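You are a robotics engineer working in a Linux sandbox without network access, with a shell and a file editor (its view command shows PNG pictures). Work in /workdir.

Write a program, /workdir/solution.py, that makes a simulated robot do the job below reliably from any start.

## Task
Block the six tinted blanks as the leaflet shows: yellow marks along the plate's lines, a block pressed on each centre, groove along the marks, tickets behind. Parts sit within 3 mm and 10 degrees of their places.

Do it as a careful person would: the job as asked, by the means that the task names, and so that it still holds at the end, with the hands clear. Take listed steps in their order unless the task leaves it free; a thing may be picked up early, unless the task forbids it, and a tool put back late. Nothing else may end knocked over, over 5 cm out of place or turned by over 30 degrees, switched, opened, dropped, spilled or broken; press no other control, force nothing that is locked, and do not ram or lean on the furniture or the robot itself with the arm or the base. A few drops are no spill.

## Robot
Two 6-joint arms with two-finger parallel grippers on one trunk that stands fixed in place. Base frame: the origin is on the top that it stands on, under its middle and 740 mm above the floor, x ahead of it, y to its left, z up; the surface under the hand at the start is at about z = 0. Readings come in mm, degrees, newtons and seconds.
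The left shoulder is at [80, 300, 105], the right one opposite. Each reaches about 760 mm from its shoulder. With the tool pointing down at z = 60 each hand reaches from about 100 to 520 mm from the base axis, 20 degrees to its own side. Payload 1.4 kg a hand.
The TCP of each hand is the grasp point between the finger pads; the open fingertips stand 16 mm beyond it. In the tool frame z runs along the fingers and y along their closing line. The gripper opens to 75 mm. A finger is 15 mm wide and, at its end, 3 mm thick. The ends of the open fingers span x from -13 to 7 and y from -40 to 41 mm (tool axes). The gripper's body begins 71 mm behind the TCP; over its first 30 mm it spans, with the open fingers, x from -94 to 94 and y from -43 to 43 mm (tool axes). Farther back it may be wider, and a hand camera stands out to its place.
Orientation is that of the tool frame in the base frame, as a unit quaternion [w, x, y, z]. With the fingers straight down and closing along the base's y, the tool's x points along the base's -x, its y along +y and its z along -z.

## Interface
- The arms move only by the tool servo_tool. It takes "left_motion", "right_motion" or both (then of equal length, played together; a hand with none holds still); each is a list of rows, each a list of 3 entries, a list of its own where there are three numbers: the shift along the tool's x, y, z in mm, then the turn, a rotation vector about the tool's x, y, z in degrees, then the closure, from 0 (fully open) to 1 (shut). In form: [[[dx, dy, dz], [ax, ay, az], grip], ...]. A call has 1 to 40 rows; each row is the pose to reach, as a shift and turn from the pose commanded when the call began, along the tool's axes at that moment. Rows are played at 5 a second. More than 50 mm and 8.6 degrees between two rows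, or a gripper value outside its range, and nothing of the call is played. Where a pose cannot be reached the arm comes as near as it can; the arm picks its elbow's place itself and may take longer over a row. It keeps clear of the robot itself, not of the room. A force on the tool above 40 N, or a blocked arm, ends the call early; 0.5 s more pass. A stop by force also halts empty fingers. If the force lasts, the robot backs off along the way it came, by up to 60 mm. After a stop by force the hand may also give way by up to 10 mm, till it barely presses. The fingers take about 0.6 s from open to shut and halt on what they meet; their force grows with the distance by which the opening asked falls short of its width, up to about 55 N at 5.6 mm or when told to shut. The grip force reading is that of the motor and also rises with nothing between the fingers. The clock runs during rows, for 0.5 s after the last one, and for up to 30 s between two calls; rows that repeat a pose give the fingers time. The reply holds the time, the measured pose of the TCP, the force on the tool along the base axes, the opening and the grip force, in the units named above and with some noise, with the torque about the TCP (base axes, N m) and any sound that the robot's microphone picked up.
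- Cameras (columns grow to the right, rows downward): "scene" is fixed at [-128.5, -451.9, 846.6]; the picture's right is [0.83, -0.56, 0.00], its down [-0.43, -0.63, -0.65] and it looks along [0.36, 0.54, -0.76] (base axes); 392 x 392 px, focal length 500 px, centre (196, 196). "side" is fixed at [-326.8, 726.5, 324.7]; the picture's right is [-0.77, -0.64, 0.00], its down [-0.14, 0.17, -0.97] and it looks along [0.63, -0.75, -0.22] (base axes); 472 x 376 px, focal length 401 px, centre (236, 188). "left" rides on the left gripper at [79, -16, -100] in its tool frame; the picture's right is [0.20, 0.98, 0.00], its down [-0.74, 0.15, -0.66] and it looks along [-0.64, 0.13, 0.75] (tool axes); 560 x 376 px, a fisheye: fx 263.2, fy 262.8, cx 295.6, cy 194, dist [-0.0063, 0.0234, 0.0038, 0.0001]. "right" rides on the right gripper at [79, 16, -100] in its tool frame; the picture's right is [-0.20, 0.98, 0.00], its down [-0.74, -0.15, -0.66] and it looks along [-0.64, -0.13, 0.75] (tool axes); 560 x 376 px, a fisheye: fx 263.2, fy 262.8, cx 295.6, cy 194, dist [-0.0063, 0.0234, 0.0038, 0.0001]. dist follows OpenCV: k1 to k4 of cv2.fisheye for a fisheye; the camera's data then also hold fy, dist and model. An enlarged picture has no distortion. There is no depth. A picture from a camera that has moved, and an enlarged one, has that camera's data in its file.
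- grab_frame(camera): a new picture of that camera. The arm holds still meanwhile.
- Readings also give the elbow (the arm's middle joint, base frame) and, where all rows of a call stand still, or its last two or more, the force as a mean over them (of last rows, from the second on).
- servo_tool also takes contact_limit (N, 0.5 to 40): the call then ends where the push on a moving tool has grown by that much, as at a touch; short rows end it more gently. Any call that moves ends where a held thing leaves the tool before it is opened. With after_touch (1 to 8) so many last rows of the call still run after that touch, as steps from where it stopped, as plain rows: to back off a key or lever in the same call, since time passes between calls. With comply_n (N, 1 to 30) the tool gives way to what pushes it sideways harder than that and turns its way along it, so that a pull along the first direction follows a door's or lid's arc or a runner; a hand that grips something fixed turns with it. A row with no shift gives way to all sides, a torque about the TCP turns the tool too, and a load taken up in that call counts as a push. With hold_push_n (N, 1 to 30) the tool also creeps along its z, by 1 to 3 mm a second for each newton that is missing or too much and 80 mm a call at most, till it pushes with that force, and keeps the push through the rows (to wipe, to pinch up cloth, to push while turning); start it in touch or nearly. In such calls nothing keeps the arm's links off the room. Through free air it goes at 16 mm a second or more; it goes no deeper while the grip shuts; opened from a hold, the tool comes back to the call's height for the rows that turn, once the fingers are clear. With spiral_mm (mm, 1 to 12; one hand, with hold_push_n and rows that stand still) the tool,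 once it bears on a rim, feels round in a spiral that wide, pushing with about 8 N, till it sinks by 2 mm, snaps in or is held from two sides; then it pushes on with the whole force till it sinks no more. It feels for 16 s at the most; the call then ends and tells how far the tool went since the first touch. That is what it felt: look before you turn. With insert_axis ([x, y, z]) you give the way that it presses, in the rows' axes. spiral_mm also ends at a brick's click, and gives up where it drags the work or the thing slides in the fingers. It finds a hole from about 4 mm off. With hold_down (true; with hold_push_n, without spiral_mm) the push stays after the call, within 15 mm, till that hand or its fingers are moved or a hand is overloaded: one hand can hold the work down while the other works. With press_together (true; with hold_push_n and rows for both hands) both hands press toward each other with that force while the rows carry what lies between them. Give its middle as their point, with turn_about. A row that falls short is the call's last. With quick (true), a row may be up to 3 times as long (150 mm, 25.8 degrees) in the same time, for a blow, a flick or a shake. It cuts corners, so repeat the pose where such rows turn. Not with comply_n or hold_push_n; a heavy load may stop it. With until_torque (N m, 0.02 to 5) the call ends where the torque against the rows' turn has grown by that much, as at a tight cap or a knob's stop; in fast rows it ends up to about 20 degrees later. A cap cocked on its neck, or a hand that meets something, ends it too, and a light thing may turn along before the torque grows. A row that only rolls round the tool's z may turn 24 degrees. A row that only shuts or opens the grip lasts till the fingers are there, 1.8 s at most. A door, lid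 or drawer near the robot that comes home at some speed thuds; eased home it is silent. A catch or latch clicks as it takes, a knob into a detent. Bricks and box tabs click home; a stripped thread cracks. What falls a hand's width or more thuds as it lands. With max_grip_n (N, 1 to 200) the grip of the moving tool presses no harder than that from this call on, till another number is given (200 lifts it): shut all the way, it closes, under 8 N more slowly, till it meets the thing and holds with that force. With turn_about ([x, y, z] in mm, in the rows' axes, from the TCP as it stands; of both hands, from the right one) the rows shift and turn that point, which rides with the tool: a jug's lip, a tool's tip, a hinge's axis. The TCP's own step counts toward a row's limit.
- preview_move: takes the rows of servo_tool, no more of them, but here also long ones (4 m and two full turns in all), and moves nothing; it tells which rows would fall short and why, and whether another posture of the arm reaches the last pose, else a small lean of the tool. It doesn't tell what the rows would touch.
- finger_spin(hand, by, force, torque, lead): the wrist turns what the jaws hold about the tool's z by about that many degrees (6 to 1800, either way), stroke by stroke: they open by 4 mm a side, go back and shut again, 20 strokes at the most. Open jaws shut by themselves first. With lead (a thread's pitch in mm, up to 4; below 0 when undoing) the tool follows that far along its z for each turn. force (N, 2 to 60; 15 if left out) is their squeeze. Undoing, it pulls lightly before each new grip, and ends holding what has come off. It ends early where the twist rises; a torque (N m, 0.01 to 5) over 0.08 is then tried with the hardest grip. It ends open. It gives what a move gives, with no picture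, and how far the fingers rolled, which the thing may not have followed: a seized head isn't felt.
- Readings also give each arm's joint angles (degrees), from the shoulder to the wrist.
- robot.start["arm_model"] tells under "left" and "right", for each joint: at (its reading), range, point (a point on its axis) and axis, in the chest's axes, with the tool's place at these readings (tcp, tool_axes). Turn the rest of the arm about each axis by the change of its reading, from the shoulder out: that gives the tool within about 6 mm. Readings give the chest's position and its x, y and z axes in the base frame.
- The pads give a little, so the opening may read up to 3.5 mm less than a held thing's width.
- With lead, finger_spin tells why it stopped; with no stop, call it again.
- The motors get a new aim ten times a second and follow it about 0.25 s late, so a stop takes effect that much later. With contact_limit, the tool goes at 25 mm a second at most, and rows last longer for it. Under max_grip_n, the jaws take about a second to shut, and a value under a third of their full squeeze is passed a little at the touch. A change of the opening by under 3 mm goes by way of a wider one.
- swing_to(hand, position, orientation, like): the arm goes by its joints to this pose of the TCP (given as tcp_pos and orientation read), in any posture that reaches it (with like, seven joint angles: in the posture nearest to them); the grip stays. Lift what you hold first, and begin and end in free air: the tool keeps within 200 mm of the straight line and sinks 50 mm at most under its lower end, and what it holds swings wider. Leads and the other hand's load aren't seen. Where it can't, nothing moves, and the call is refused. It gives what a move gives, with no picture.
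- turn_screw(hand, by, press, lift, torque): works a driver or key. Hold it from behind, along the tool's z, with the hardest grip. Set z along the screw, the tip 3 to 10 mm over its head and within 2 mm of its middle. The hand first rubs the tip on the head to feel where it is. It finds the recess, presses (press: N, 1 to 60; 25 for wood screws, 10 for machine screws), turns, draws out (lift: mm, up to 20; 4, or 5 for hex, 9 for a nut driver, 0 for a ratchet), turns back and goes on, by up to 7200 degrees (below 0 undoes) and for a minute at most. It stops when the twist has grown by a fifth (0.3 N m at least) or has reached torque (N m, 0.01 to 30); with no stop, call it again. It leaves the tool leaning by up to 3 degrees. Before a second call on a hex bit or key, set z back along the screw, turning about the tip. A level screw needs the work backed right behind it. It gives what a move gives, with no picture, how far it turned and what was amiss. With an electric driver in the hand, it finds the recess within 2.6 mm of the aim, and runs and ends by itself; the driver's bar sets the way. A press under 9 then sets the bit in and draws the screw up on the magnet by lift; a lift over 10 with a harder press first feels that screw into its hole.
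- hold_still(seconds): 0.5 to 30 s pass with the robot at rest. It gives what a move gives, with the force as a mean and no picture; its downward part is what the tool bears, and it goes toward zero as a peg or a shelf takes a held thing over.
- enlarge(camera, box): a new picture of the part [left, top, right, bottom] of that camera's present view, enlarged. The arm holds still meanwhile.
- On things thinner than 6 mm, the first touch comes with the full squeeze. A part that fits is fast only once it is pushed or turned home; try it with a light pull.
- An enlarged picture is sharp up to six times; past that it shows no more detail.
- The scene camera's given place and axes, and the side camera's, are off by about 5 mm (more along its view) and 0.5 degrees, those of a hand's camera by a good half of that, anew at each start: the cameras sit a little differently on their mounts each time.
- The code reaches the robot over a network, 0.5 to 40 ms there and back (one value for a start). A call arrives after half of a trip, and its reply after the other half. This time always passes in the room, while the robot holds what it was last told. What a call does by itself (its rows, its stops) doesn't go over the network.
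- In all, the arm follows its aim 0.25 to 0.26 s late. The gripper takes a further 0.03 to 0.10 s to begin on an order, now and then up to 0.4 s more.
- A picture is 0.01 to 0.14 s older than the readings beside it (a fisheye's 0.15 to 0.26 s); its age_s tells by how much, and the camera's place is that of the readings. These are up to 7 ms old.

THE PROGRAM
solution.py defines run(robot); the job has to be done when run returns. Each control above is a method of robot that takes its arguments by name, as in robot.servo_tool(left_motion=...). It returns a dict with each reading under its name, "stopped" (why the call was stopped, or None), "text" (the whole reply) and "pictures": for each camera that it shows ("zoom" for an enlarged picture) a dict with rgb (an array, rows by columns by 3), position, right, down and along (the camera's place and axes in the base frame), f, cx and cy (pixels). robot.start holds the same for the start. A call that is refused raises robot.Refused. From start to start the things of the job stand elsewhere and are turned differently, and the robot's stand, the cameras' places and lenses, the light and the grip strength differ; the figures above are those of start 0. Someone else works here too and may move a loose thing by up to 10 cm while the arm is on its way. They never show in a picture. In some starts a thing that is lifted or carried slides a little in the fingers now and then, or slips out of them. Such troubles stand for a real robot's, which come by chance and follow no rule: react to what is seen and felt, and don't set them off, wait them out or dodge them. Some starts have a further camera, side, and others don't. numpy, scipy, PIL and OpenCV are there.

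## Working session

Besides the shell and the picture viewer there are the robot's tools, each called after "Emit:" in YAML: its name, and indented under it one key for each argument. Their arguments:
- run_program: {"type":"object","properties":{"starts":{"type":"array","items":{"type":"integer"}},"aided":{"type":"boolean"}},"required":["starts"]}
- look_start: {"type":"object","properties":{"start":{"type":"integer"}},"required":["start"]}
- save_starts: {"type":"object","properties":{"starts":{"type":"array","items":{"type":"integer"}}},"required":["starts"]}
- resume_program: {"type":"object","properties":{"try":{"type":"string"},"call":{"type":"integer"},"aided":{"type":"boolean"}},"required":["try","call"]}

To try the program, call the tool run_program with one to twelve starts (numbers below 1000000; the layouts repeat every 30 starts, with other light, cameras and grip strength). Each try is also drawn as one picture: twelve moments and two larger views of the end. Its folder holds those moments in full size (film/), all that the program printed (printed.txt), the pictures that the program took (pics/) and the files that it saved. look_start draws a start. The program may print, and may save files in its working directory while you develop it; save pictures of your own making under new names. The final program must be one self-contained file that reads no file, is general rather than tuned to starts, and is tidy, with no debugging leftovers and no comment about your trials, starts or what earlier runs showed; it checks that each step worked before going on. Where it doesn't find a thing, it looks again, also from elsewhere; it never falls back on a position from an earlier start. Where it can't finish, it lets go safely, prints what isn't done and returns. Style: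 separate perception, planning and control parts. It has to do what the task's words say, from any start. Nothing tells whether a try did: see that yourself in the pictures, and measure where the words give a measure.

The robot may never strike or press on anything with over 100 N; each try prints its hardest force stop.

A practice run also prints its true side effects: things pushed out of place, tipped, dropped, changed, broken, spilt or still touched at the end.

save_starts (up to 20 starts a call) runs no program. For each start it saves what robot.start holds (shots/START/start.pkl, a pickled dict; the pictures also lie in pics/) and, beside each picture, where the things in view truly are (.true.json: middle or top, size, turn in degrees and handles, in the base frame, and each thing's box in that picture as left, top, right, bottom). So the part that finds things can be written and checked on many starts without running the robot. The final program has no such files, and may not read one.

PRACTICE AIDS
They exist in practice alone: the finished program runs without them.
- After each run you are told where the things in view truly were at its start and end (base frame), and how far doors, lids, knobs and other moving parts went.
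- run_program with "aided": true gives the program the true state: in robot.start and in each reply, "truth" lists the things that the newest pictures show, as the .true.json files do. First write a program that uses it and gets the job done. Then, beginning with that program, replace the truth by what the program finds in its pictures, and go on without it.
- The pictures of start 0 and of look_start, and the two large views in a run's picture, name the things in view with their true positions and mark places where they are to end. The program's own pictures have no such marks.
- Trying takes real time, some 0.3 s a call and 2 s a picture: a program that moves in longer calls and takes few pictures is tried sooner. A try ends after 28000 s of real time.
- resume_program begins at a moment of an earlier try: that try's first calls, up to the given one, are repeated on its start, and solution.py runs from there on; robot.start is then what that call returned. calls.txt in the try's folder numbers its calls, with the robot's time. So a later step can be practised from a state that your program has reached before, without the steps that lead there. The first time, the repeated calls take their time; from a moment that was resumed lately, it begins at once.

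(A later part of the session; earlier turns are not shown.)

```bash
cd /workdir && cat src/20_edges.py src/22_models.py
```

```text
# ======================================================================================
# Models: the edges that a camera can trace on each thing, and the room that it fills
# ======================================================================================

LIGHT, YELLOW, RED, BLUE = range(4)      # picture channels
HIGHER, LOWER, EITHER = 1, -1, 0         # the channel inside an edge, against outside


class Edges:
    """Sample points along edges, as a table with one row for each point.

    tangent runs along the edge and inward points to the thing's side of it. With a width, the
    edge is a stripe. With faces, the normals on its two sides, it counts only as a silhouette.
    """

    COLUMNS = ("point", "tangent", "inward", "faces", "channel", "sign", "width")

    def __init__(self, **columns):
        self.__dict__.update(columns)

    @classmethod
    def sample(cls, points, tangent, inward, sign, channel=LIGHT, width=0.0, faces=(0, 0)):
        count = len(points)
        rows = lambda value: np.broadcast_to(value, (count, 3)).astype(float)
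        return cls(point=rows(points), tangent=unit(rows(tangent)), inward=unit(rows(inward)),
                   faces=np.stack([rows(face) for face in faces], axis=1),
                   channel=np.full(count, channel), sign=np.full(count, sign),
                   width=np.full(count, float(width)))

    @classmethod
    def line(cls, a, b, spacing, inward, sign, **looks):
        a, b = np.array(a, float), np.array(b, float)
        count = max(1, round(np.linalg.norm(b - a) / spacing))
        share = (np.arange(count)[:, None] + 0.5) / count
        return cls.sample(a + share * (b - a), b - a, inward, sign, **looks)

    @classmethod
    def stripe(cls, a, b, spacing, width, sign=LOWER, **looks):
        across = np.cross(np.subtract(b, a), Z)
        return cls.line(a, b, spacing, across, sign, width=width, **looks)

    @classmethod
    def rectangle(cls, xs, ys, z, spacing, sign, **looks):
        corners = [np.array([xs[i], ys[j], z], float) for i, j in ((0, 0), (1, 0), (1, 1), (0, 1))]
        return cls.join(cls.line(a, b, spacing, np.cross(Z, b - a), sign, **looks)
                        for a, b in zip(corners, corners[1:] + corners[:1]))

    @classmethod
    def rim(cls, centre, radii, count, sign, end=None, **looks):
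        """A level circle or oval. With end (Z or -Z) it is that end of a drum, in silhouette."""
        angles = (np.arange(count) + 0.5) * 2 * np.pi / count
        radii = np.r_[np.broadcast_to(radii, 2), 0]
        spokes = np.c_[np.cos(angles), np.sin(angles), np.zeros(count)]
        tangent = np.cross(Z, spokes) * radii
        outward = unit(np.cross(tangent, Z))
        if end is None:
            return cls.sample(spokes * radii + centre, tangent, -outward, sign, **looks)
        return cls.sample(spokes * radii + centre, tangent, -outward - end, sign,
                          faces=(outward, end), **looks)

    @classmethod
    def join(cls, tables):
        tables = list(tables)
        return cls(**{name: np.concatenate([getattr(table, name) for table in tables])
                      for name in cls.COLUMNS})

    def __len__(self):
        return len(self.point)

    def __getitem__(self, rows):
        return Edges(**{name: getattr(self, name)[rows] for name in self.COLUMNS})

    def at(self, pose):
        spin = pose[:3, :3].T
        return Edges(point=carry(pose, self.point), tangent=self.tangent @ spin,
                     inward=self.inward @ spin, faces=self.faces @ spin,
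                     channel=self.channel, sign=self.sign, width=self.width)

    def facing(self, eye):
        """Which rows can show from there, by the faces on their two sides."""
        toward = np.einsum("nkj,nj->nk", self.faces, eye - self.point)
        return toward.prod(axis=1) <= 0


@dataclass
class Model:
    edges: Edges
    solids: list
    slab: list = field(default_factory=list)      # more of its body, which hides nothing


COLUMNS = {"grey": 80.0, "brown": 0.0, "green": -80.0}     # the plate's y for each tint
ROWS = {"red": -40.0, "blue": 40.0}                        # the plate's x for each block colour
PLATE_OUTLINE = (-85.0, 114.8), (-125.0, 125.0)
PLATE_TOP, PLATE_SEAT_TOP, PIN_TOP, SLOT_TOP = 10.0, 22.0, 28.0, 23.0
SEAT_RADIUS, PIN_OFFSET, SLOT_X = 18.55, 21.3, 100.0
BOARD_OUTLINE, LINER = ((-124.5, 144.8), (-31.7, 99.7)), ((-120.0, 10.0), (55.9, 98.2))
BOARD_TOP, LINER_TOP, BOARD_SEAT_TOP, HOLDER_TOP = 7.6, 9.4, 20.0, 21.0
BOARD_SEATS, BOARD_HOLDERS, HOLDER_Y = (-85.0, 0.0, 85.0), (31.3, 101.5, 136.5), 65.0
BLANK_RADIUS, BLANK_RIM, BLANK_TOP = 27.35, 5.3, 8.0
MARK_TOP, MARK_WIDTH, DOT_RADIUS, DOT_X = 8.8, 1.5, 2.3, 20.0
FLANGE, PAD, FLANGE_TOP = (12.35, 9.35), 1.8, 3.3
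HUB_RADIUS, BLOCK_TOP, GROOVE_WIDTH = 7.45, 13.8, 2.8
TICKET_HALF, TICKET_HEIGHT, TICKET_THICKNESS = 30.0, 50.0, 1.1
FINGER_END = 15.0
DOWN = np.diag([-1.0, 1.0, -1.0, 1.0])                     # fingers down, closing along y


def mirrored(model):
    flip = np.diag([1.0, -1.0, 1.0, 1.0])
    return Model(model.edges.at(flip), [solid.at(flip) for solid in model.solids],
                 [solid.at(flip) for solid in model.slab])


def plate_model():
    """The plate about the middle of its six seats, x away from the robot."""
    edges = [Edges.rectangle(*PLATE_OUTLINE, PLATE_TOP, 5, HIGHER)]
    solids = []
    for x, y in itertools.product(ROWS.values(), COLUMNS.values()):
        edges.append(Edges.rim((x, y, PLATE_SEAT_TOP), SEAT_RADIUS, 16, EITHER))
        solids.append(Solid.drum(x, y, SEAT_RADIUS, (PLATE_TOP, PLATE_SEAT_TOP)))
        for dx, dy in itertools.product((-PIN_OFFSET, PIN_OFFSET), repeat=2):
            solids.append(Solid.drum(x + dx, y + dy, 2.5, (PLATE_TOP, PIN_TOP), sides=4))
    for x in ROWS.values():
        edges.append(Edges.stripe((x, -122, PLATE_TOP), (x, 122, PLATE_TOP), 3, 0.8))
    letters = [((22, 43.8), (33, 43.8)), ((19.7, 34), (19.7, 41)),
               ((-60, 44.66), (-50, 44.66)), ((-48, 38), (-48, 42))]
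    for (a, b), y in itertools.product(letters, (0, -80)):
        edges.append(Edges.stripe((*a, PLATE_TOP), (*b, PLATE_TOP), 2, 2.5).at(shift(y=y)))
    for y in COLUMNS.values():
        edges.append(Edges.stripe((SLOT_X, y - 29, SLOT_TOP), (SLOT_X, y + 29, SLOT_TOP), 4, 2.3))
        solids.append(Solid.box((SLOT_X - 5, SLOT_X + 5), (y - 35, y + 35), (PLATE_TOP, SLOT_TOP)))
    leaflet = Solid.hull([(x, y, z) for x, z in ((190, 0), (340, 265), (400, 0), (400, 265))
                          for y in (-350, 350)])
    return Model(Edges.join(edges), solids + [leaflet], [Solid.box(*PLATE_OUTLINE, (0, PLATE_TOP))])


def board_model(holders):
    """The left board about its middle seat, y away from the plate."""
    edges = [Edges.rectangle(*BOARD_OUTLINE, BOARD_TOP, 5, EITHER),
             Edges.rectangle(*LINER, LINER_TOP, 4, HIGHER, channel=YELLOW)]
    edges += [Edges.rim((x, 0, BOARD_SEAT_TOP), SEAT_RADIUS, 16, EITHER) for x in BOARD_SEATS]
    solids = [Solid.drum(x, 0, SEAT_RADIUS, (BOARD_TOP, BOARD_SEAT_TOP)) for x in BOARD_SEATS]
    solids += [Solid.box((x - 5, x + 5), (HOLDER_Y - 35, HOLDER_Y + 35), (BOARD_TOP, HOLDER_TOP))
               for x in holders]
    slabs = [Solid.box(*BOARD_OUTLINE, (0, BOARD_TOP)), Solid.box(*LINER, (0, LINER_TOP))]
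    return Model(Edges.join(edges), solids, slabs)


def blank_model():
    """A blank about the middle of its underside, x along the yellow marks."""
    def dome(x):
        return x, 0, MARK_TOP - (BLANK_TOP - BLANK_RIM) * (x / BLANK_RADIUS) ** 2

    edges = [Edges.rim((0, 0, 0), BLANK_RADIUS, 60, LOWER, end=-Z),
             Edges.rim((0, 0, BLANK_RIM), BLANK_RADIUS, 60, LOWER, end=Z)]
    edges += [Edges.stripe(dome(side * 4), dome(side * 16), 1.0, MARK_WIDTH, HIGHER, channel=YELLOW)
              for side in (-1, 1)]
    edges += [Edges.rim(dome(x), DOT_RADIUS, 6, HIGHER, channel=YELLOW) for x in (-DOT_X, 0, DOT_X)]
    return Model(Edges.join(edges), [Solid.drum(0, 0, BLANK_RADIUS, (0, BLANK_RIM))],
                 [Solid.drum(0, 0, 12, (0, BLANK_TOP), sides=8)])


def block_model(channel):
    """A block about the middle of its pad, x along the groove."""
    edges = [Edges.rim((0, 0, PAD), FLANGE, 40, HIGHER, end=-Z, channel=channel),
             Edges.rim((0, 0, FLANGE_TOP), FLANGE, 40, HIGHER, end=Z, channel=channel),
             Edges.rim((0, 0, BLOCK_TOP), HUB_RADIUS, 30, HIGHER, end=Z, channel=channel),
             Edges.stripe((-6.5, 0, BLOCK_TOP), (6.5, 0, BLOCK_TOP), 0.8, GROOVE_WIDTH, channel=channel)]
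    for angle in range(0, 360, 10):
        side = Edges.line((HUB_RADIUS, 0, FLANGE_TOP + 4), (HUB_RADIUS, 0, BLOCK_TOP - 1), 1.2, -X, HIGHER,
                          channel=channel, faces=(turn(Z, -5)[:3, 0], turn(Z, 5)[:3, 0]))
        edges.append(side.at(turn(Z, angle)))
    solids = [Solid.drum(0, 0, FLANGE, (0, FLANGE_TOP)),
              Solid.drum(0, 0, HUB_RADIUS, (FLANGE_TOP, BLOCK_TOP))]
    return Model(Edges.join(edges), solids)


def ticket_model():
    """A ticket about the middle of its lower edge, x along that edge."""
    half = np.array([TICKET_HALF, TICKET_THICKNESS / 2, TICKET_HEIGHT / 2])
    edges = []
    for run, one, other in ((X, Y, Z), (Y, Z, X), (Z, X, Y)):
        for a, b in itertools.product((one, -one), (other, -other)):
            middle = (a + b + Z) * half
            edges.append(Edges.line(middle - run * half, middle + run * half, 2.0,
                                    -(a + b) * half, EITHER, faces=(a, b)))
    return Model(Edges.join(edges), [Solid.box(*zip((Z - 1) * half, (Z + 1) * half))])


@lru_cache(maxsize=None)
def hand_solids(opening):
    """The fingers at this opening and the gripper's body, in the tool frame."""
    levels = [(FINGER_END, -5, 3), (-12, -29, 7.5), (-71, -85, 31)]      # z, back's x, thickness
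    fingers = [Solid.hull([(x, side * (opening / 2 + y), z) for z, back, thick in levels[k:k + 2]
                           for x, y in ((7, 0), (7, thick), (back, 0), (back, 3))])
               for k in (0, 1) for side in (1, -1)]
    return fingers + [Solid.box((-94, 10), (-94, 94), (-101, -71))]


def finger_edges(opening, side):
    """The outline of the open fingers as their camera sees it; side is 1 for the left hand."""
    edges = []
    for s in (1, -1):
        def outline(a, b, share, inward):
            a, b = (np.array([x, s * (opening / 2 + y), z]) for x, y, z in (a, b))
            edges.append(Edges.line(a + share[0] * (b - a), a + share[1] * (b - a), 2, inward, LOWER))

        outline((7.1, 2.35, 16), (7.1, 7.48, -12.35), (0.12, 0.9), -s * Y)
        outline((7.1, 7.48, -12.35), (7.1, 22.47, -48), (0.08, 0.8), -s * Y)
        outline((-2.18, -0.55, 16), (-37.77, 1.34, -22), (0.1, 0.9), X + s * Y)
    return Edges.join(edges)


FIXTURES = {"plate": plate_model(), "left board": board_model(BOARD_HOLDERS),
            "right board": mirrored(board_model(()))}
ROBOT_FOOT = Solid.drum(0, 0, 50, (0, 150))
CAMERA_BRACKET = Solid.box((10, 94), (-43, 43), (-125, -71))
BLANK, TICKET = blank_model(), ticket_model()
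BLOCKS = {"red": block_model(RED), "blue": block_model(BLUE)}
```

```bash
cd /workdir && cat src/30_trace.py src/32_scene.py
```

```text
# ======================================================================================
# Perception
# ======================================================================================

class Picture:
    """A picture with its lens. Points are given in the camera's own frame."""

    def __init__(self, data, white=None):
        self.rgb = np.asarray(data["rgb"], np.float32)
        self.height, self.width = self.rgb.shape[:2]
        self.focal = np.array([data["f"], data.get("fy", data["f"])], float)
        self.centre = np.array([data["cx"], data["cy"]], float) - 0.5
        self.fisheye = np.array(data["dist"]) if data.get("model") == "fisheye" else None
        self.pose = shift(*data["position"])
        axes = np.array([data["right"], data["down"], data["along"]], float).T
        self.pose[:3, :3] = Rotation.from_matrix(axes).as_matrix()
        self.white = self._white() if white is None else white
        self.balanced = self.rgb / self.white
        red, green, blue = np.moveaxis(self.balanced, -1, 0)
        self.channels = [(red + green + blue) / 3, np.minimum(red, green) - blue,
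                         red - np.maximum(green, blue), blue - red]

    def _white(self):
        """The colour that the pale surfaces have in this picture."""
        pixels = self.rgb[::4, ::4].reshape(-1, 3) + 1
        darkest = pixels.min(axis=1)
        pale = pixels[darkest >= np.percentile(darkest, 75)]
        return np.median(pale, axis=0).astype(np.float32)

    def project(self, points):
        if self.fisheye is None:
            plane = points[..., :2] / np.maximum(points[..., 2:], 1e-3)
        else:
            off_axis = np.maximum(np.linalg.norm(points[..., :2], axis=-1), 1e-9)
            angle = np.arctan2(off_axis, points[..., 2])
            bent = angle * np.polyval([*self.fisheye[::-1], 1], angle ** 2)
            plane = points[..., :2] * (bent / off_axis)[..., None]
        return plane * self.focal + self.centre

    def shows(self, points, border=4):
        pixels = self.project(points)
        inside = (pixels > border) & (pixels < [self.width - 1 - border, self.height - 1 - border])
        return inside.all(axis=-1) & (points[..., 2] > 0.5 * np.linalg.norm(points, axis=-1))

    @staticmethod
    def read(image, pixels):
        pixels = pixels.astype(np.float32)
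        return cv2.remap(image, pixels[..., 0], pixels[..., 1], cv2.INTER_LINEAR,
                         borderMode=cv2.BORDER_REPLICATE)


@dataclass
class Fit:
    state: np.ndarray
    covariance: np.ndarray
    found: np.ndarray        # for each edge point, whether the picture shows it there

    @property
    def share(self):
        return float(self.found.mean()) if len(self.found) else 0.0


class Tracer:
    """Fits a state so that the edges which it predicts lie on the edges of a picture.

    place(state) gives the edges in the camera's frame. The state has a Gaussian prior.
    """

    STEP = 0.5               # pixels between the samples across an edge
    FAINT, CLEAR = 0.025, 0.09

    def __init__(self, picture, place, mean, covariance):
        self.picture, self.place = picture, place
        self.mean, self.covariance = np.asarray(mean, float), covariance
        self.root = np.linalg.cholesky(covariance + 1e-9 * np.eye(len(mean)))
        self.noise = max(0.5, picture.focal[0] / 700)
        self.random = np.random.default_rng(0)

    def fit(self):
        guess = np.zeros(len(self.mean))
        for scale in (1.0, 0.4):
            guess, spread = self._search(guess, scale)
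            if spread < 8:
                break
        return self.polish(self.mean + self.root @ guess)

    def polish(self, state):
        guess = np.linalg.solve(self.root, state - self.mean)
        for reach in (5, 3.5, 2.5):
            guess, information, found = self._refine(guess, reach * self.noise)
        covariance = self.root @ np.linalg.inv(information) @ self.root.T
        return Fit(self.mean + self.root @ guess, covariance, found)

    def _linearise(self, guess):
        """The edges in the picture, and how fast each moves across itself with the state."""
        project, state = self.picture.project, self.mean + self.root @ guess
        edges = self.place(state)
        pixels = project(edges.point)
        along = unit(project(edges.point + 0.1 * edges.tangent) - pixels)
        across = along @ [[0, 1], [-1, 0]]
        scale = 10 * ((project(edges.point - 0.1 * edges.inward) - pixels) * across).sum(axis=1)
        across *= np.where(scale < 0, -1, 1)[:, None]
        rates = [((project(self.place(state + 0.01 * column).point) - pixels) * across).sum(axis=1)
                 for column in self.root.T]
        return edges, pixels, along, across, np.abs(scale), 100 * np.array(rates).T

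    def _responses(self, edges, pixels, along, across, scale, reach):
        """How much the picture looks like each edge, at offsets of up to reach across it."""
        count, spare = int(reach / self.STEP) + 2, 28
        offsets = np.arange(-count - spare, count + spare + 1) * self.STEP
        profiles = np.zeros((len(edges), len(offsets)), np.float32)
        for channel in np.unique(edges.channel):
            rows = edges.channel == channel
            line = pixels[rows, None] + across[rows, None] * offsets[:, None]
            for aside in (-2, -1, 0, 1, 2):
                profiles[rows] += self.picture.read(self.picture.channels[channel],
                                                    line + aside * along[rows, None]) / 5
        fall = -7 * ndimage.gaussian_filter1d(profiles, 1.8, axis=1, order=1)
        fall *= np.where(edges.sign == LOWER, -1, 1)[:, None]
        fall[edges.sign == EITHER] = np.abs(fall[edges.sign == EITHER])
        half = np.where(edges.width > 0, np.clip(np.round(edges.width * scale), 3, 20), 0)
        columns = np.arange(spare, spare + 2 * count + 1)
        outer = np.take_along_axis(fall, columns + half.astype(int)[:, None], axis=1)
        inner = -np.take_along_axis(fall, columns - half.astype(int)[:, None], axis=1)
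        stripe = 0.6 * np.minimum(outer, inner) + 0.2 * (outer + inner)
        return np.where(edges.width[:, None] > 0, stripe, outer), offsets[columns]

    def _search(self, guess, scale):
        """A cross-entropy search of the prior, from blurred to sharp, for the best match."""
        *seen, rates = self._linearise(guess)
        rates = rates * scale
        spread = np.linalg.norm(rates, axis=1)
        typical = float(np.median(spread))
        if typical < self.noise:
            return guess, typical
        response, offsets = self._responses(*seen, min(90, 3.5 * np.percentile(spread, 80) + 3))
        peaks = (response >= ndimage.maximum_filter1d(response, 5, axis=1)) * np.clip(
            (response - self.FAINT) / (self.CLEAR - self.FAINT), 0, 1).astype(np.float32)
        basis = np.linalg.svd(rates, full_matrices=False)[2][:12].T
        some = np.linspace(0, len(rates) - 1, min(len(rates), 300)).astype(int)
        moves, peaks = (rates[some] @ basis / self.STEP).astype(np.float32), peaks[some]
        blurred = {}

        def merit(samples, blur):
            level = max(0, int(round(2 * np.log2(max(blur / self.noise, 1)))))
            if level not in blurred:
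                sigma = self.noise * 2 ** (level / 2) / self.STEP
                near = np.minimum(ndimage.gaussian_filter1d(peaks, sigma, axis=1) * 2.5 * sigma, 1)
                blurred[level] = np.pad(near - near.mean(axis=1, keepdims=True), ((0, 0), (1, 1)))
            table = blurred[level]
            columns = (samples.astype(np.float32) @ moves.T + (table.shape[1] / 2)).astype(int)
            match = table[np.arange(len(table)), np.clip(columns, 0, table.shape[1] - 1)].sum(axis=1)
            return match - 0.4 * ((guess + scale * samples @ basis.T) ** 2).sum(axis=1)

        results = [np.zeros(basis.shape[1])]
        for sharpness in (0.5, 0.3, 0.2) if typical > 3 * self.noise else (0.4,):
            centre, shape = results[0], 1.5 * np.eye(basis.shape[1])
            for _ in range(14):
                samples = self.random.multivariate_normal(centre, shape, 1200, method="cholesky")
                blur = np.sqrt(np.median(((moves @ shape) * moves).sum(axis=1))) * self.STEP
                best = samples[np.argsort(merit(samples, sharpness * blur))[-50:]]
                centre, shape = best.mean(axis=0), 0.15 * shape + 0.9 * np.cov(best.T)
                if blur < self.noise:
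                    break
            results.append(centre)
        results = np.array(results)
        return guess + scale * basis @ results[merit(results, 1.4 * self.noise).argmax()], typical

    def _refine(self, guess, reach):
        """One robust least-squares step onto the nearest edges."""
        *seen, rates = self._linearise(guess)
        response, offsets = self._responses(*seen, reach)
        rows = np.arange(len(response))
        best = 1 + (response * np.exp(-0.5 * (offsets / reach) ** 2))[:, 1:-1].argmax(axis=1)
        for _ in range(2):
            uphill = np.sign(response[rows, best + 1] - response[rows, best - 1]).astype(int)
            better = response[rows, best + uphill] > response[rows, best]
            best = np.clip(best + uphill * better, 1, len(offsets) - 2)
        before, peak, after = (response[rows, best + k] for k in (-1, 0, 1))
        bend = np.minimum(before - 2 * peak + after, -1e-9)
        gap = offsets[best] + self.STEP * np.clip(0.5 * (before - after) / bend, -1, 1)
        trust = np.clip((peak - self.FAINT) / (self.CLEAR - self.FAINT), 0, 1)
        trust *= (peak >= before) & (peak >= after)
        step = np.zeros_like(guess)
        for _ in range(6):
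            miss = (gap - rates @ step) / max(self.noise, reach / 4)
            weighted = rates.T * trust / (1 + miss ** 2) ** 2 / (2 * self.noise) ** 2
            information = weighted @ rates + np.eye(len(guess))
            step = np.linalg.solve(information, weighted @ gap - guess)
        found = (trust > 0.1) & (np.abs(gap - rates @ step) < 1.6 * self.noise)
        return guess + step, information, found


@dataclass(eq=False)
class Part:
    """A blank, block or ticket. Its pose is kept relative to the fixture or hand that has it."""

    kind: str
    colour: str
    model: Model
    support: str
    local: np.ndarray

    def __str__(self):
        return f"{self.colour} {self.kind}"


class Scene:
    """What is known of the bench: the fixtures, the parts, and how far the joints read off.

    The fixtures' (x, y, yaw) and both arms' joint offsets form one Gaussian estimate.
    """

    SLOTS = {"plate": slice(0, 3), "left board": slice(3, 6), "right board": slice(6, 9),
             "left": slice(9, 15), "right": slice(15, 21)}

    def __init__(self):
        self.state = np.zeros(21)
        self.covariance = np.diag([1.0] * 9 + [2.0 ** 2] * 12)
        self.fixtures, self.parts, self.arms = [], [], {}

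    def add_fixture(self, name, place, spread):
        slot = self.SLOTS[name]
        self.state[slot] = place
        self.covariance[slot, :] = self.covariance[:, slot] = 0
        self.loosen(name, spread)
        if name not in self.fixtures:
            self.fixtures.append(name)

    def loosen(self, name, spread):
        slot = self.SLOTS[name]
        self.covariance[slot, slot] += np.diag(np.square(spread))

    def offsets(self, side):
        return self.state[self.SLOTS[side]]

    def frame(self, name, state=None):
        """The true pose of a fixture or of a hand."""
        values = (self.state if state is None else state)[self.SLOTS[name]]
        if name in self.arms:
            return self.arms[name].kinematics.forward(self.arms[name].joints + values)
        return flat(*values)

    def pose(self, part, state=None):
        return self.frame(part.support, state) @ part.local

    def put(self, part, pose, support=None):
        """Notes a part's pose; without a support it goes with the nearest fixture."""
        part.support = support or min(self.fixtures, key=lambda name: distance(self.frame(name), pose))
        part.local = inverse(self.frame(part.support)) @ pose

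    def things(self, state=None):
        """Each fixture and part with its model and pose."""
        return ([(name, FIXTURES[name], self.frame(name, state)) for name in self.fixtures]
                + [(part, part.model, self.pose(part, state)) for part in self.parts])

    def solids(self, state=None):
        """Every solid that can hide something, with its owner."""
        solids = [(owner, solid.at(pose)) for owner, model, pose in self.things(state)
                  for solid in model.solids]
        for side, arm in self.arms.items():
            pose = self.frame(side, state)
            solids += [(side, solid.at(pose)) for solid in hand_solids(round(arm.opening))]
        return solids

    def obstacles(self, but):
        """What a hand must keep clear of, but for the parts named."""
        feet = [ROBOT_FOOT.at(shift(*arm.kinematics.base[:2])) for arm in self.arms.values()]
        return [ROBOT_FOOT, *feet] + [solid.at(pose) for owner, model, pose in self.things()
                                      if owner not in but for solid in model.solids + model.slab]

    def floors(self, points):
        """The height of whatever would bear a part at each (x, y)."""
        heights = np.zeros(len(points))
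        for solid in self.obstacles(but=[part for part in self.parts if part.kind != "blank"]):
            top = solid.wire[:, 2].max()
            over = solid.clearance(np.c_[points, np.full(len(points), top - 1)]) < 0
            heights[over] = np.maximum(heights[over], top)
        return heights

    def view(self, arm, picture, state=None):
        return View(picture, self.frame(arm.side, state) @ arm.mount, self.solids(state))

    def anchor(self, name, place, arm, picture):
        """Adds a fixture just spotted: it is sure where in the picture, less so on the bench."""
        def pixels(state):
            pose = inverse(self.frame(arm.side, state) @ arm.mount) @ self.frame(name, state)
            return picture.project(carry(pose, corners)).ravel()

        corners = [(x, y, PLATE_TOP) for x in (-60, 60) for y in (-60, 60)]
        self.add_fixture(name, place, (30, 30, 8))
        rates = np.array([pixels(self.state + 0.01 * step) - pixels(self.state)
                          for step in np.eye(len(self.state))]) / 0.01
        self.covariance = np.linalg.inv(np.linalg.inv(self.covariance) + rates @ rates.T / 5.0 ** 2)

    def align(self, arm, picture):
        """Corrects the estimate by a hand camera's picture, if the fixtures can be traced in it."""
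        def place(state):
            to_camera = inverse(self.frame(arm.side, state) @ arm.mount)
            return Edges.join(edges.at(to_camera @ self.frame(name, state))
                              for name, edges in visible.items())

        state = self.state
        for again in (False, True):
            view = self.view(arm, picture, state)
            visible = {name: view.visible(FIXTURES[name], self.frame(name, state), name, margin=2)
                       for name in self.fixtures}
            if sum(map(len, visible.values())) < 30:
                return False
            tracer = Tracer(picture, place, self.state, self.covariance)
            fit = tracer.polish(state) if again else tracer.fit()
            state = fit.state
        if fit.share < 0.5:
            return False
        self.state, self.covariance = fit.state, (fit.covariance + fit.covariance.T) / 2
        return True


class View:
    """A picture with its camera's true pose, and the solids that may stand in its way."""

    def __init__(self, picture, pose, solids):
        self.picture, self.pose, self.solids = picture, pose, solids
        self.eye, self.to_camera = pose[:3, 3], inverse(pose)

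    def pixels(self, points):
        return self.picture.project(carry(self.to_camera, points))

    def sees(self, points, owner=None, margin=1.0, only=None):
        """Which points show; with only, just the solids of those owners count."""
        seen = self.picture.shows(carry(self.to_camera, points))
        for other, solid in self.solids:
            if only is None or other in only:
                grown = -0.4 if other is owner else margin
                seen[seen] = ~solid.hides(self.eye, points[seen], grown)
        return seen

    def visible(self, model, pose, owner, margin=1.0):
        """The model's edges that would show with the thing at that pose."""
        edges = model.edges.at(pose)
        others = View(self.picture, self.pose, [pair for pair in self.solids if pair[0] != owner])
        seen = edges.facing(self.eye) & others.sees(edges.point, margin=margin)
        outline = edges.faces.any(axis=(1, 2))[:, None]     # shows only with none of the thing behind
        ends = edges.point + 25 * outline * unit(edges.point - self.eye)
        for solid in model.solids:
            seen[seen] = ~solid.at(pose).hides(self.eye, ends[seen], -0.4)
        return model.edges[seen]

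    def trace(self, model, pose, spread, part=None):
        """Fits a part near a pose. Gives the new pose and the fit, or None where too little shows."""
        state, covariance = np.zeros(6), np.diag(np.square(spread))
        for again in (False, True):
            edges = self.visible(model, pose @ twist(state), part)
            if len(edges) < 12:
                return None
            tracer = Tracer(self.picture, lambda s: edges.at(self.to_camera @ pose @ twist(s)),
                            np.zeros(6), covariance)
            fit = tracer.polish(state) if again else tracer.fit()
            state = fit.state
        return pose @ twist(state), fit

    def colour(self, points):
        return np.median(self.picture.read(self.picture.balanced, self.pixels(points)[None])[0], axis=0)

    def from_above(self, grid, z):
        """The picture laid onto a grid of (x, y) at a height, and where that grid shows."""
        points = np.dstack([grid, np.full(grid.shape[:2], z)])
        coarse = points[::3, ::3]
        seen = self.sees(coarse.reshape(-1, 3), margin=3, only=("left", "right"))
        seen = seen.reshape(coarse.shape[:2]).repeat(3, 0).repeat(3, 1)[:len(grid), :grid.shape[1]]
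        return self.picture.read(self.picture.balanced, self.pixels(points)), seen
```

```bash
cd /workdir && cat src/34_spot.py src/36_eyes.py
```

```text
def grid_about(centre, half, pitch):
    xs, ys = (middle + np.arange(-round(h / pitch), round(h / pitch) + 1) * pitch
              for middle, h in zip(centre, np.broadcast_to(half, 2)))
    return np.dstack(np.meshgrid(xs, ys, indexing="ij"))


def high_pass(image, seen, sigma):
    weight = seen.astype(np.float32)
    local = cv2.GaussianBlur(image * weight, (0, 0), sigma)
    return weight * (image - local / (cv2.GaussianBlur(weight, (0, 0), sigma) + 1e-3))


def shade(rgb):
    return np.log(rgb.mean(axis=-1) + 0.05)


def hue(rgb, high, low):
    """By how much the colour channels named high exceed those named low."""
    levels = np.log(rgb + 0.05)
    return levels[..., high].min(axis=-1) - levels[..., low].max(axis=-1)


def tint_of(rgb):
    redness = hue(rgb, [0], [1])
    return "brown" if redness > 0.18 else "green" if redness < -0.18 else "grey"


def inside(x, y, xs, ys):
    return (x > xs[0]) & (x < xs[1]) & (y > ys[0]) & (y < ys[1])


def plate_sketch(x, y):
    """The plate from above, as layers of (height, what to measure, its usual range, drawing)."""
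    slab = inside(x, y, *PLATE_OUTLINE) * 1.0
    ink = 0.4 * inside(x, y, (-81, -73), (-48, 48))
    ink += (np.abs(np.abs(x) - 40) < 0.5) * (np.abs(wrap(y, 80)) > 20) * slab
    for row in (y, y + 80):
        ink += inside(x, row, (19, 33), (42.5, 45)) | inside(x, row, (18.5, 21), (33, 45))
        ink += 0.7 * inside(x, row, (-61, -47), (33, 46))
    return [(PLATE_TOP, shade, 0.15, slab - ink), (PLATE_TOP, lambda c: hue(c, [1], [0]), 0.05, -slab)]


def board_sketch(x, y):
    blanks = sum(np.hypot(x - seat, y) < BLANK_RADIUS for seat in BOARD_SEATS)
    return [(BOARD_SEAT_TOP + BLANK_RIM, shade, 0.6, -1.0 * blanks),
            (LINER_TOP, lambda c: hue(c, [0, 1], [2]), 0.15, inside(x, y, *LINER) * 1.0)]


SKETCHES = {"plate": plate_sketch, "left board": board_sketch,
            "right board": lambda x, y: board_sketch(x, -y)}


BENCH = (330.0, 200.0), (300.0, 600.0)        # middle and half size of the area searched
PITCH = 2.5


def match_sketch(view, name, grid):
    """For each point of the grid, how well a fixture's sketch matches there, and at which yaw."""
    border, sigma = 56, 5
    fine = grid_about((0, 0), border * PITCH, PITCH / 3)
    layers = []
    for z, measure, usual, _ in SKETCHES[name](fine[..., 0], fine[..., 1]):
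        rgb, seen = view.from_above(grid, z)
        layer = np.clip(high_pass(measure(rgb), seen, sigma) / usual, -1, 1)
        layers.append(np.pad(layer, border))
    yaws, matches = np.arange(-24, 25, 3), []
    for yaw in yaws:
        local = fine @ turn(Z, yaw)[:2, :2]
        match = 0
        for layer, (*_, drawing) in zip(layers, SKETCHES[name](local[..., 0], local[..., 1])):
            drawing = cv2.resize(drawing.astype(np.float32), (2 * border + 1,) * 2,
                                 interpolation=cv2.INTER_AREA)
            drawing -= cv2.GaussianBlur(drawing, (0, 0), sigma)
            match = match + cv2.matchTemplate(layer, drawing, cv2.TM_CCOEFF_NORMED) / len(layers)
        matches.append(match)
    return np.max(matches, axis=0), yaws[np.argmax(matches, axis=0)]


def spot_fixture(view, name, centre):
    """The best match of one fixture near a point: (match, (x, y, yaw))."""
    grid = grid_about(centre, 240, PITCH)
    match, yaw = match_sketch(view, name, grid)
    cell = np.unravel_index((match * (np.abs(grid - centre).max(axis=-1) < 120)).argmax(), match.shape)
    return float(match[cell]), (*grid[cell], yaw[cell])


def spot_fixtures(view):
    """The best match of the plate with a board on either side: {name: (match, (x, y, yaw))}."""
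    grid = grid_about(*BENCH, PITCH)
    maps = {name: match_sketch(view, name, grid) for name in SKETCHES}
    window, beside = np.array([300.0, 150.0]), {"left board": (-30, 200), "right board": (-30, -200)}
    total = maps["plate"][0].copy()
    for name, offset in beside.items():
        nearby = ndimage.maximum_filter(maps[name][0], (window / PITCH).astype(int))
        total += ndimage.shift(nearby, -np.divide(offset, PITCH), order=0)
    cells = {"plate": np.unravel_index(total.argmax(), total.shape)}
    for name, offset in beside.items():
        near = (np.abs(grid - grid[cells["plate"]] - offset) <= window / 2).all(axis=-1)
        cells[name] = np.unravel_index((maps[name][0] * near).argmax(), total.shape)
    return {name: (float(maps[name][0][cell]), (*grid[cell], maps[name][1][cell]))
            for name, cell in cells.items()}


def spot_discs(view, centre, half, z, measure, radius):
    """The middles (x, y) of the patches of about that radius in which the measure is high."""
    pitch = radius / 8
    grid = grid_about(centre, half + 2 * radius, pitch)
    rgb, seen = view.from_above(grid, z)
    level, seen = np.clip(measure(rgb), 0, 1), seen.astype(np.float32)
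    away = np.linalg.norm(grid_about((0, 0), 2 * radius, pitch), axis=-1) / radius

    def mean(mask):
        kernel = mask.astype(np.float32) / mask.sum()
        return cv2.filter2D(level * seen, -1, kernel) / np.maximum(cv2.filter2D(seen, -1, kernel), 0.6)

    contrast = mean(away < 0.95) - mean((away > 1.2) & (away < 1.7))
    peaks = (contrast > 0.35) & (contrast == ndimage.maximum_filter(contrast, 15))
    return [point for point in grid[peaks] if np.abs(point - centre).max() < half]


def darkness(rgb):
    return (0.55 - rgb.mean(axis=-1)) / 0.2


def block_colour(colour):
    high, low = ([0], [1, 2]) if colour == "red" else ([2], [0, 1])
    return lambda rgb: (hue(rgb, high, low) - 0.15) / 0.25


def tint_at(view, kind, pose):
    if kind == "blank":
        points = [(x, y, BLANK_TOP - 1) for x in range(-18, 19, 4) for y in (-17, -13, 13, 17)]
    else:
        points = [(x, 0, TICKET_HEIGHT - 3) for x in range(-26, 27, 2)]
    points = carry(pose, points)
    seen = view.sees(points, only=("left", "right"))
    return tint_of(view.colour(points[seen] if seen.any() else points))


def best_trace(view, model, guesses, spread, part=None):
    """The pose that traces best from several guesses, or None if none of them does."""
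    traces = [view.trace(model, guess, spread, part) for guess in guesses]
    traces = [(fit.share, pose) for pose, fit in filter(None, traces) if fit.share > 0.6]
    return max(traces, key=lambda trace: trace[0])[1] if traces else None


# How far a part may be from where it is thought to be, along and about its own axes.
STANDING_SPREADS = {"blank": (3, 3, 0.6, 0.5, 0.5, 8), "block": (3, 3, 0.6, 0.5, 0.5, 8),
                    "ticket": (1.5, 1, 0.8, 3, 0.5, 1)}
HELD_SPREADS = [(1.5, 1.5, 1.5, 3, 3, 3), (5, 5, 5, 9, 9, 9)]
TICKET_STANDS = ([("left board", flat(x, HOLDER_Y, -90, BOARD_TOP)) for x in BOARD_HOLDERS]
                 + [("plate", flat(SLOT_X, y, -90, PLATE_TOP)) for y in COLUMNS.values()])


class Eyes:
    """Takes the pictures and keeps the scene up to date with them."""

    def __init__(self, robot, scene):
        self.robot, self.scene = robot, scene

    def fixed_view(self, camera):
        picture = Picture(self.robot.grab_frame(camera=camera)["pictures"][camera])
        return View(picture, picture.pose, [])

    def grab(self, arm):
        return Picture(self.robot.grab_frame(camera=arm.side)["pictures"][arm.side])

    def zoom(self, view, arm, points):
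        """A closer view of these points, taken from where the view was."""
        wide, pixels = view.picture, view.pixels(points)
        size = np.array([wide.width, wide.height])
        half = np.clip(np.ptp(pixels, axis=0).max() / 2 + 16, 45, size.min() / 2)
        middle = np.clip((pixels.min(axis=0) + pixels.max(axis=0)) / 2, half, size - half)
        box = np.r_[middle - half, middle + half].round().astype(int).tolist()
        close = Picture(self.robot.enlarge(camera=arm.side, box=box)["pictures"]["zoom"], wide.white)
        return View(close, view.pose @ inverse(wide.pose) @ close.pose, view.solids)

    def calibrate(self, arm, picture):
        """Finds how the camera sits on its hand, by the outline of the open fingers."""
        def mount(state):
            return shift(*state[:3]) @ arm.mount @ twist(np.r_[0, 0, 0, state[3:]])

        edges = finger_edges(arm.opening, arm.sign)
        close = self.zoom(View(picture, arm.mount, []), arm, edges.point).picture
        fit = Tracer(close, lambda state: edges.at(inverse(mount(state))), np.zeros(6),
                     np.diag(np.square([3.5] * 3 + [0.3] * 3))).fit()
        if fit.share > 0.7:
            arm.mount, arm.calibrated = mount(fit.state), True

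    def look(self, arm):
        """A view by a hand's camera, with the hand's true pose brought up to date."""
        for _ in range(2):
            picture = self.grab(arm)
            if self.scene.align(arm, picture):
                return self.scene.view(arm, picture)
            self.scene.loosen(arm.side, np.full(6, 1.0))
        raise Setback(f"the {arm.side} camera cannot make out the plate or a board")

    def close_on(self, view, arm, things):
        """A close view of some (model, pose) pairs."""
        return self.zoom(view, arm, np.concatenate([carry(pose, model.edges.point) for model, pose in things]))

    def follow(self, arm, *parts):
        """Looks, and measures anew these parts, held or standing. Each has to be near its place."""
        view = self.look(arm)
        close = self.close_on(view, arm, [(part.model, self.scene.pose(part)) for part in parts])
        for part in parts:
            if not self.measure(close, part):
                raise Setback(f"the {part} is not where it was")

    def measure(self, view, part):
        held = part.support in self.scene.arms
        spreads = HELD_SPREADS if held else [STANDING_SPREADS[part.kind]]
        before = self.scene.pose(part)
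        for spread in spreads:
            pose = best_trace(view, part.model, [before], spread, part)
            if pose is not None:
                standing = flat(*pose[:2, 3], yaw_of(pose), before[2, 3])
                self.scene.put(part, pose if held else standing, part.support)
                return True
        return False

    def discover(self, view, arm, centre, half):
        """Adds to the scene the parts that stand within half of a point and are not yet known."""
        searches = [("blank", None, BLANK, darkness, BLANK_RADIUS, BLANK_RIM)]
        searches += [("block", colour, model, block_colour(colour), 11, 7) for colour, model in BLOCKS.items()]
        for kind, colour, model, measure, radius, height in searches:
            for spot in spot_discs(view, centre, half, 22, measure, radius):
                for point in self.footings(view, np.r_[spot, 22], height):
                    if self.is_known(kind, point, 1.2 * radius):
                        break
                    guesses = [flat(*point[:2], yaw, point[2]) for yaw in range(0, 180, 30)]
                    if self.identify(view, arm, kind, colour, model, guesses):
                        break
        for name, local in TICKET_STANDS:
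            if name in self.scene.fixtures:
                pose = self.scene.frame(name) @ local
                shows = view.sees(carry(pose, [(x, 0, 45) for x in (-25, 0, 25)]), only=self.scene.arms)
                if distance(pose, shift(*centre)) < half and shows.all():
                    if not self.is_known("ticket", pose[:3, 3], 15):
                        self.identify(view, arm, "ticket", None, TICKET, [pose])

    def footings(self, view, spot, height):
        """Where a part could stand that shows at a spot, this high over its underside."""
        levels = np.arange(31.0, -1, -0.5)
        shares = (levels + height - view.eye[2]) / (spot[2] - view.eye[2])
        points = view.eye[:2] + shares[:, None] * (spot - view.eye)[:2]
        floors = self.scene.floors(points)
        return np.c_[points, floors][(floors >= levels) & (floors < levels + 0.5)]

    def is_known(self, kind, point, within):
        return any(distance(self.scene.pose(part), shift(*point)) < within
                   for part in self.scene.parts if part.kind == kind)

    def identify(self, view, arm, kind, colour, model, guesses):
        """Looks closely at a place, and adds the part if it is there."""
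        close = self.close_on(view, arm, [(model, guesses[0])])
        pose = best_trace(close, model, guesses, np.multiply(STANDING_SPREADS[kind], (1, 1, 1, 1, 1, 1.5)))
        if pose is None:
            return False
        part = Part(kind, colour or tint_at(close, kind, pose), model, "plate", pose)
        self.scene.put(part, flat(*pose[:2, 3], yaw_of(pose), guesses[0][2, 3]))
        self.scene.parts.append(part)
        view.solids += [(part, solid.at(pose)) for solid in model.solids]
        return True
```

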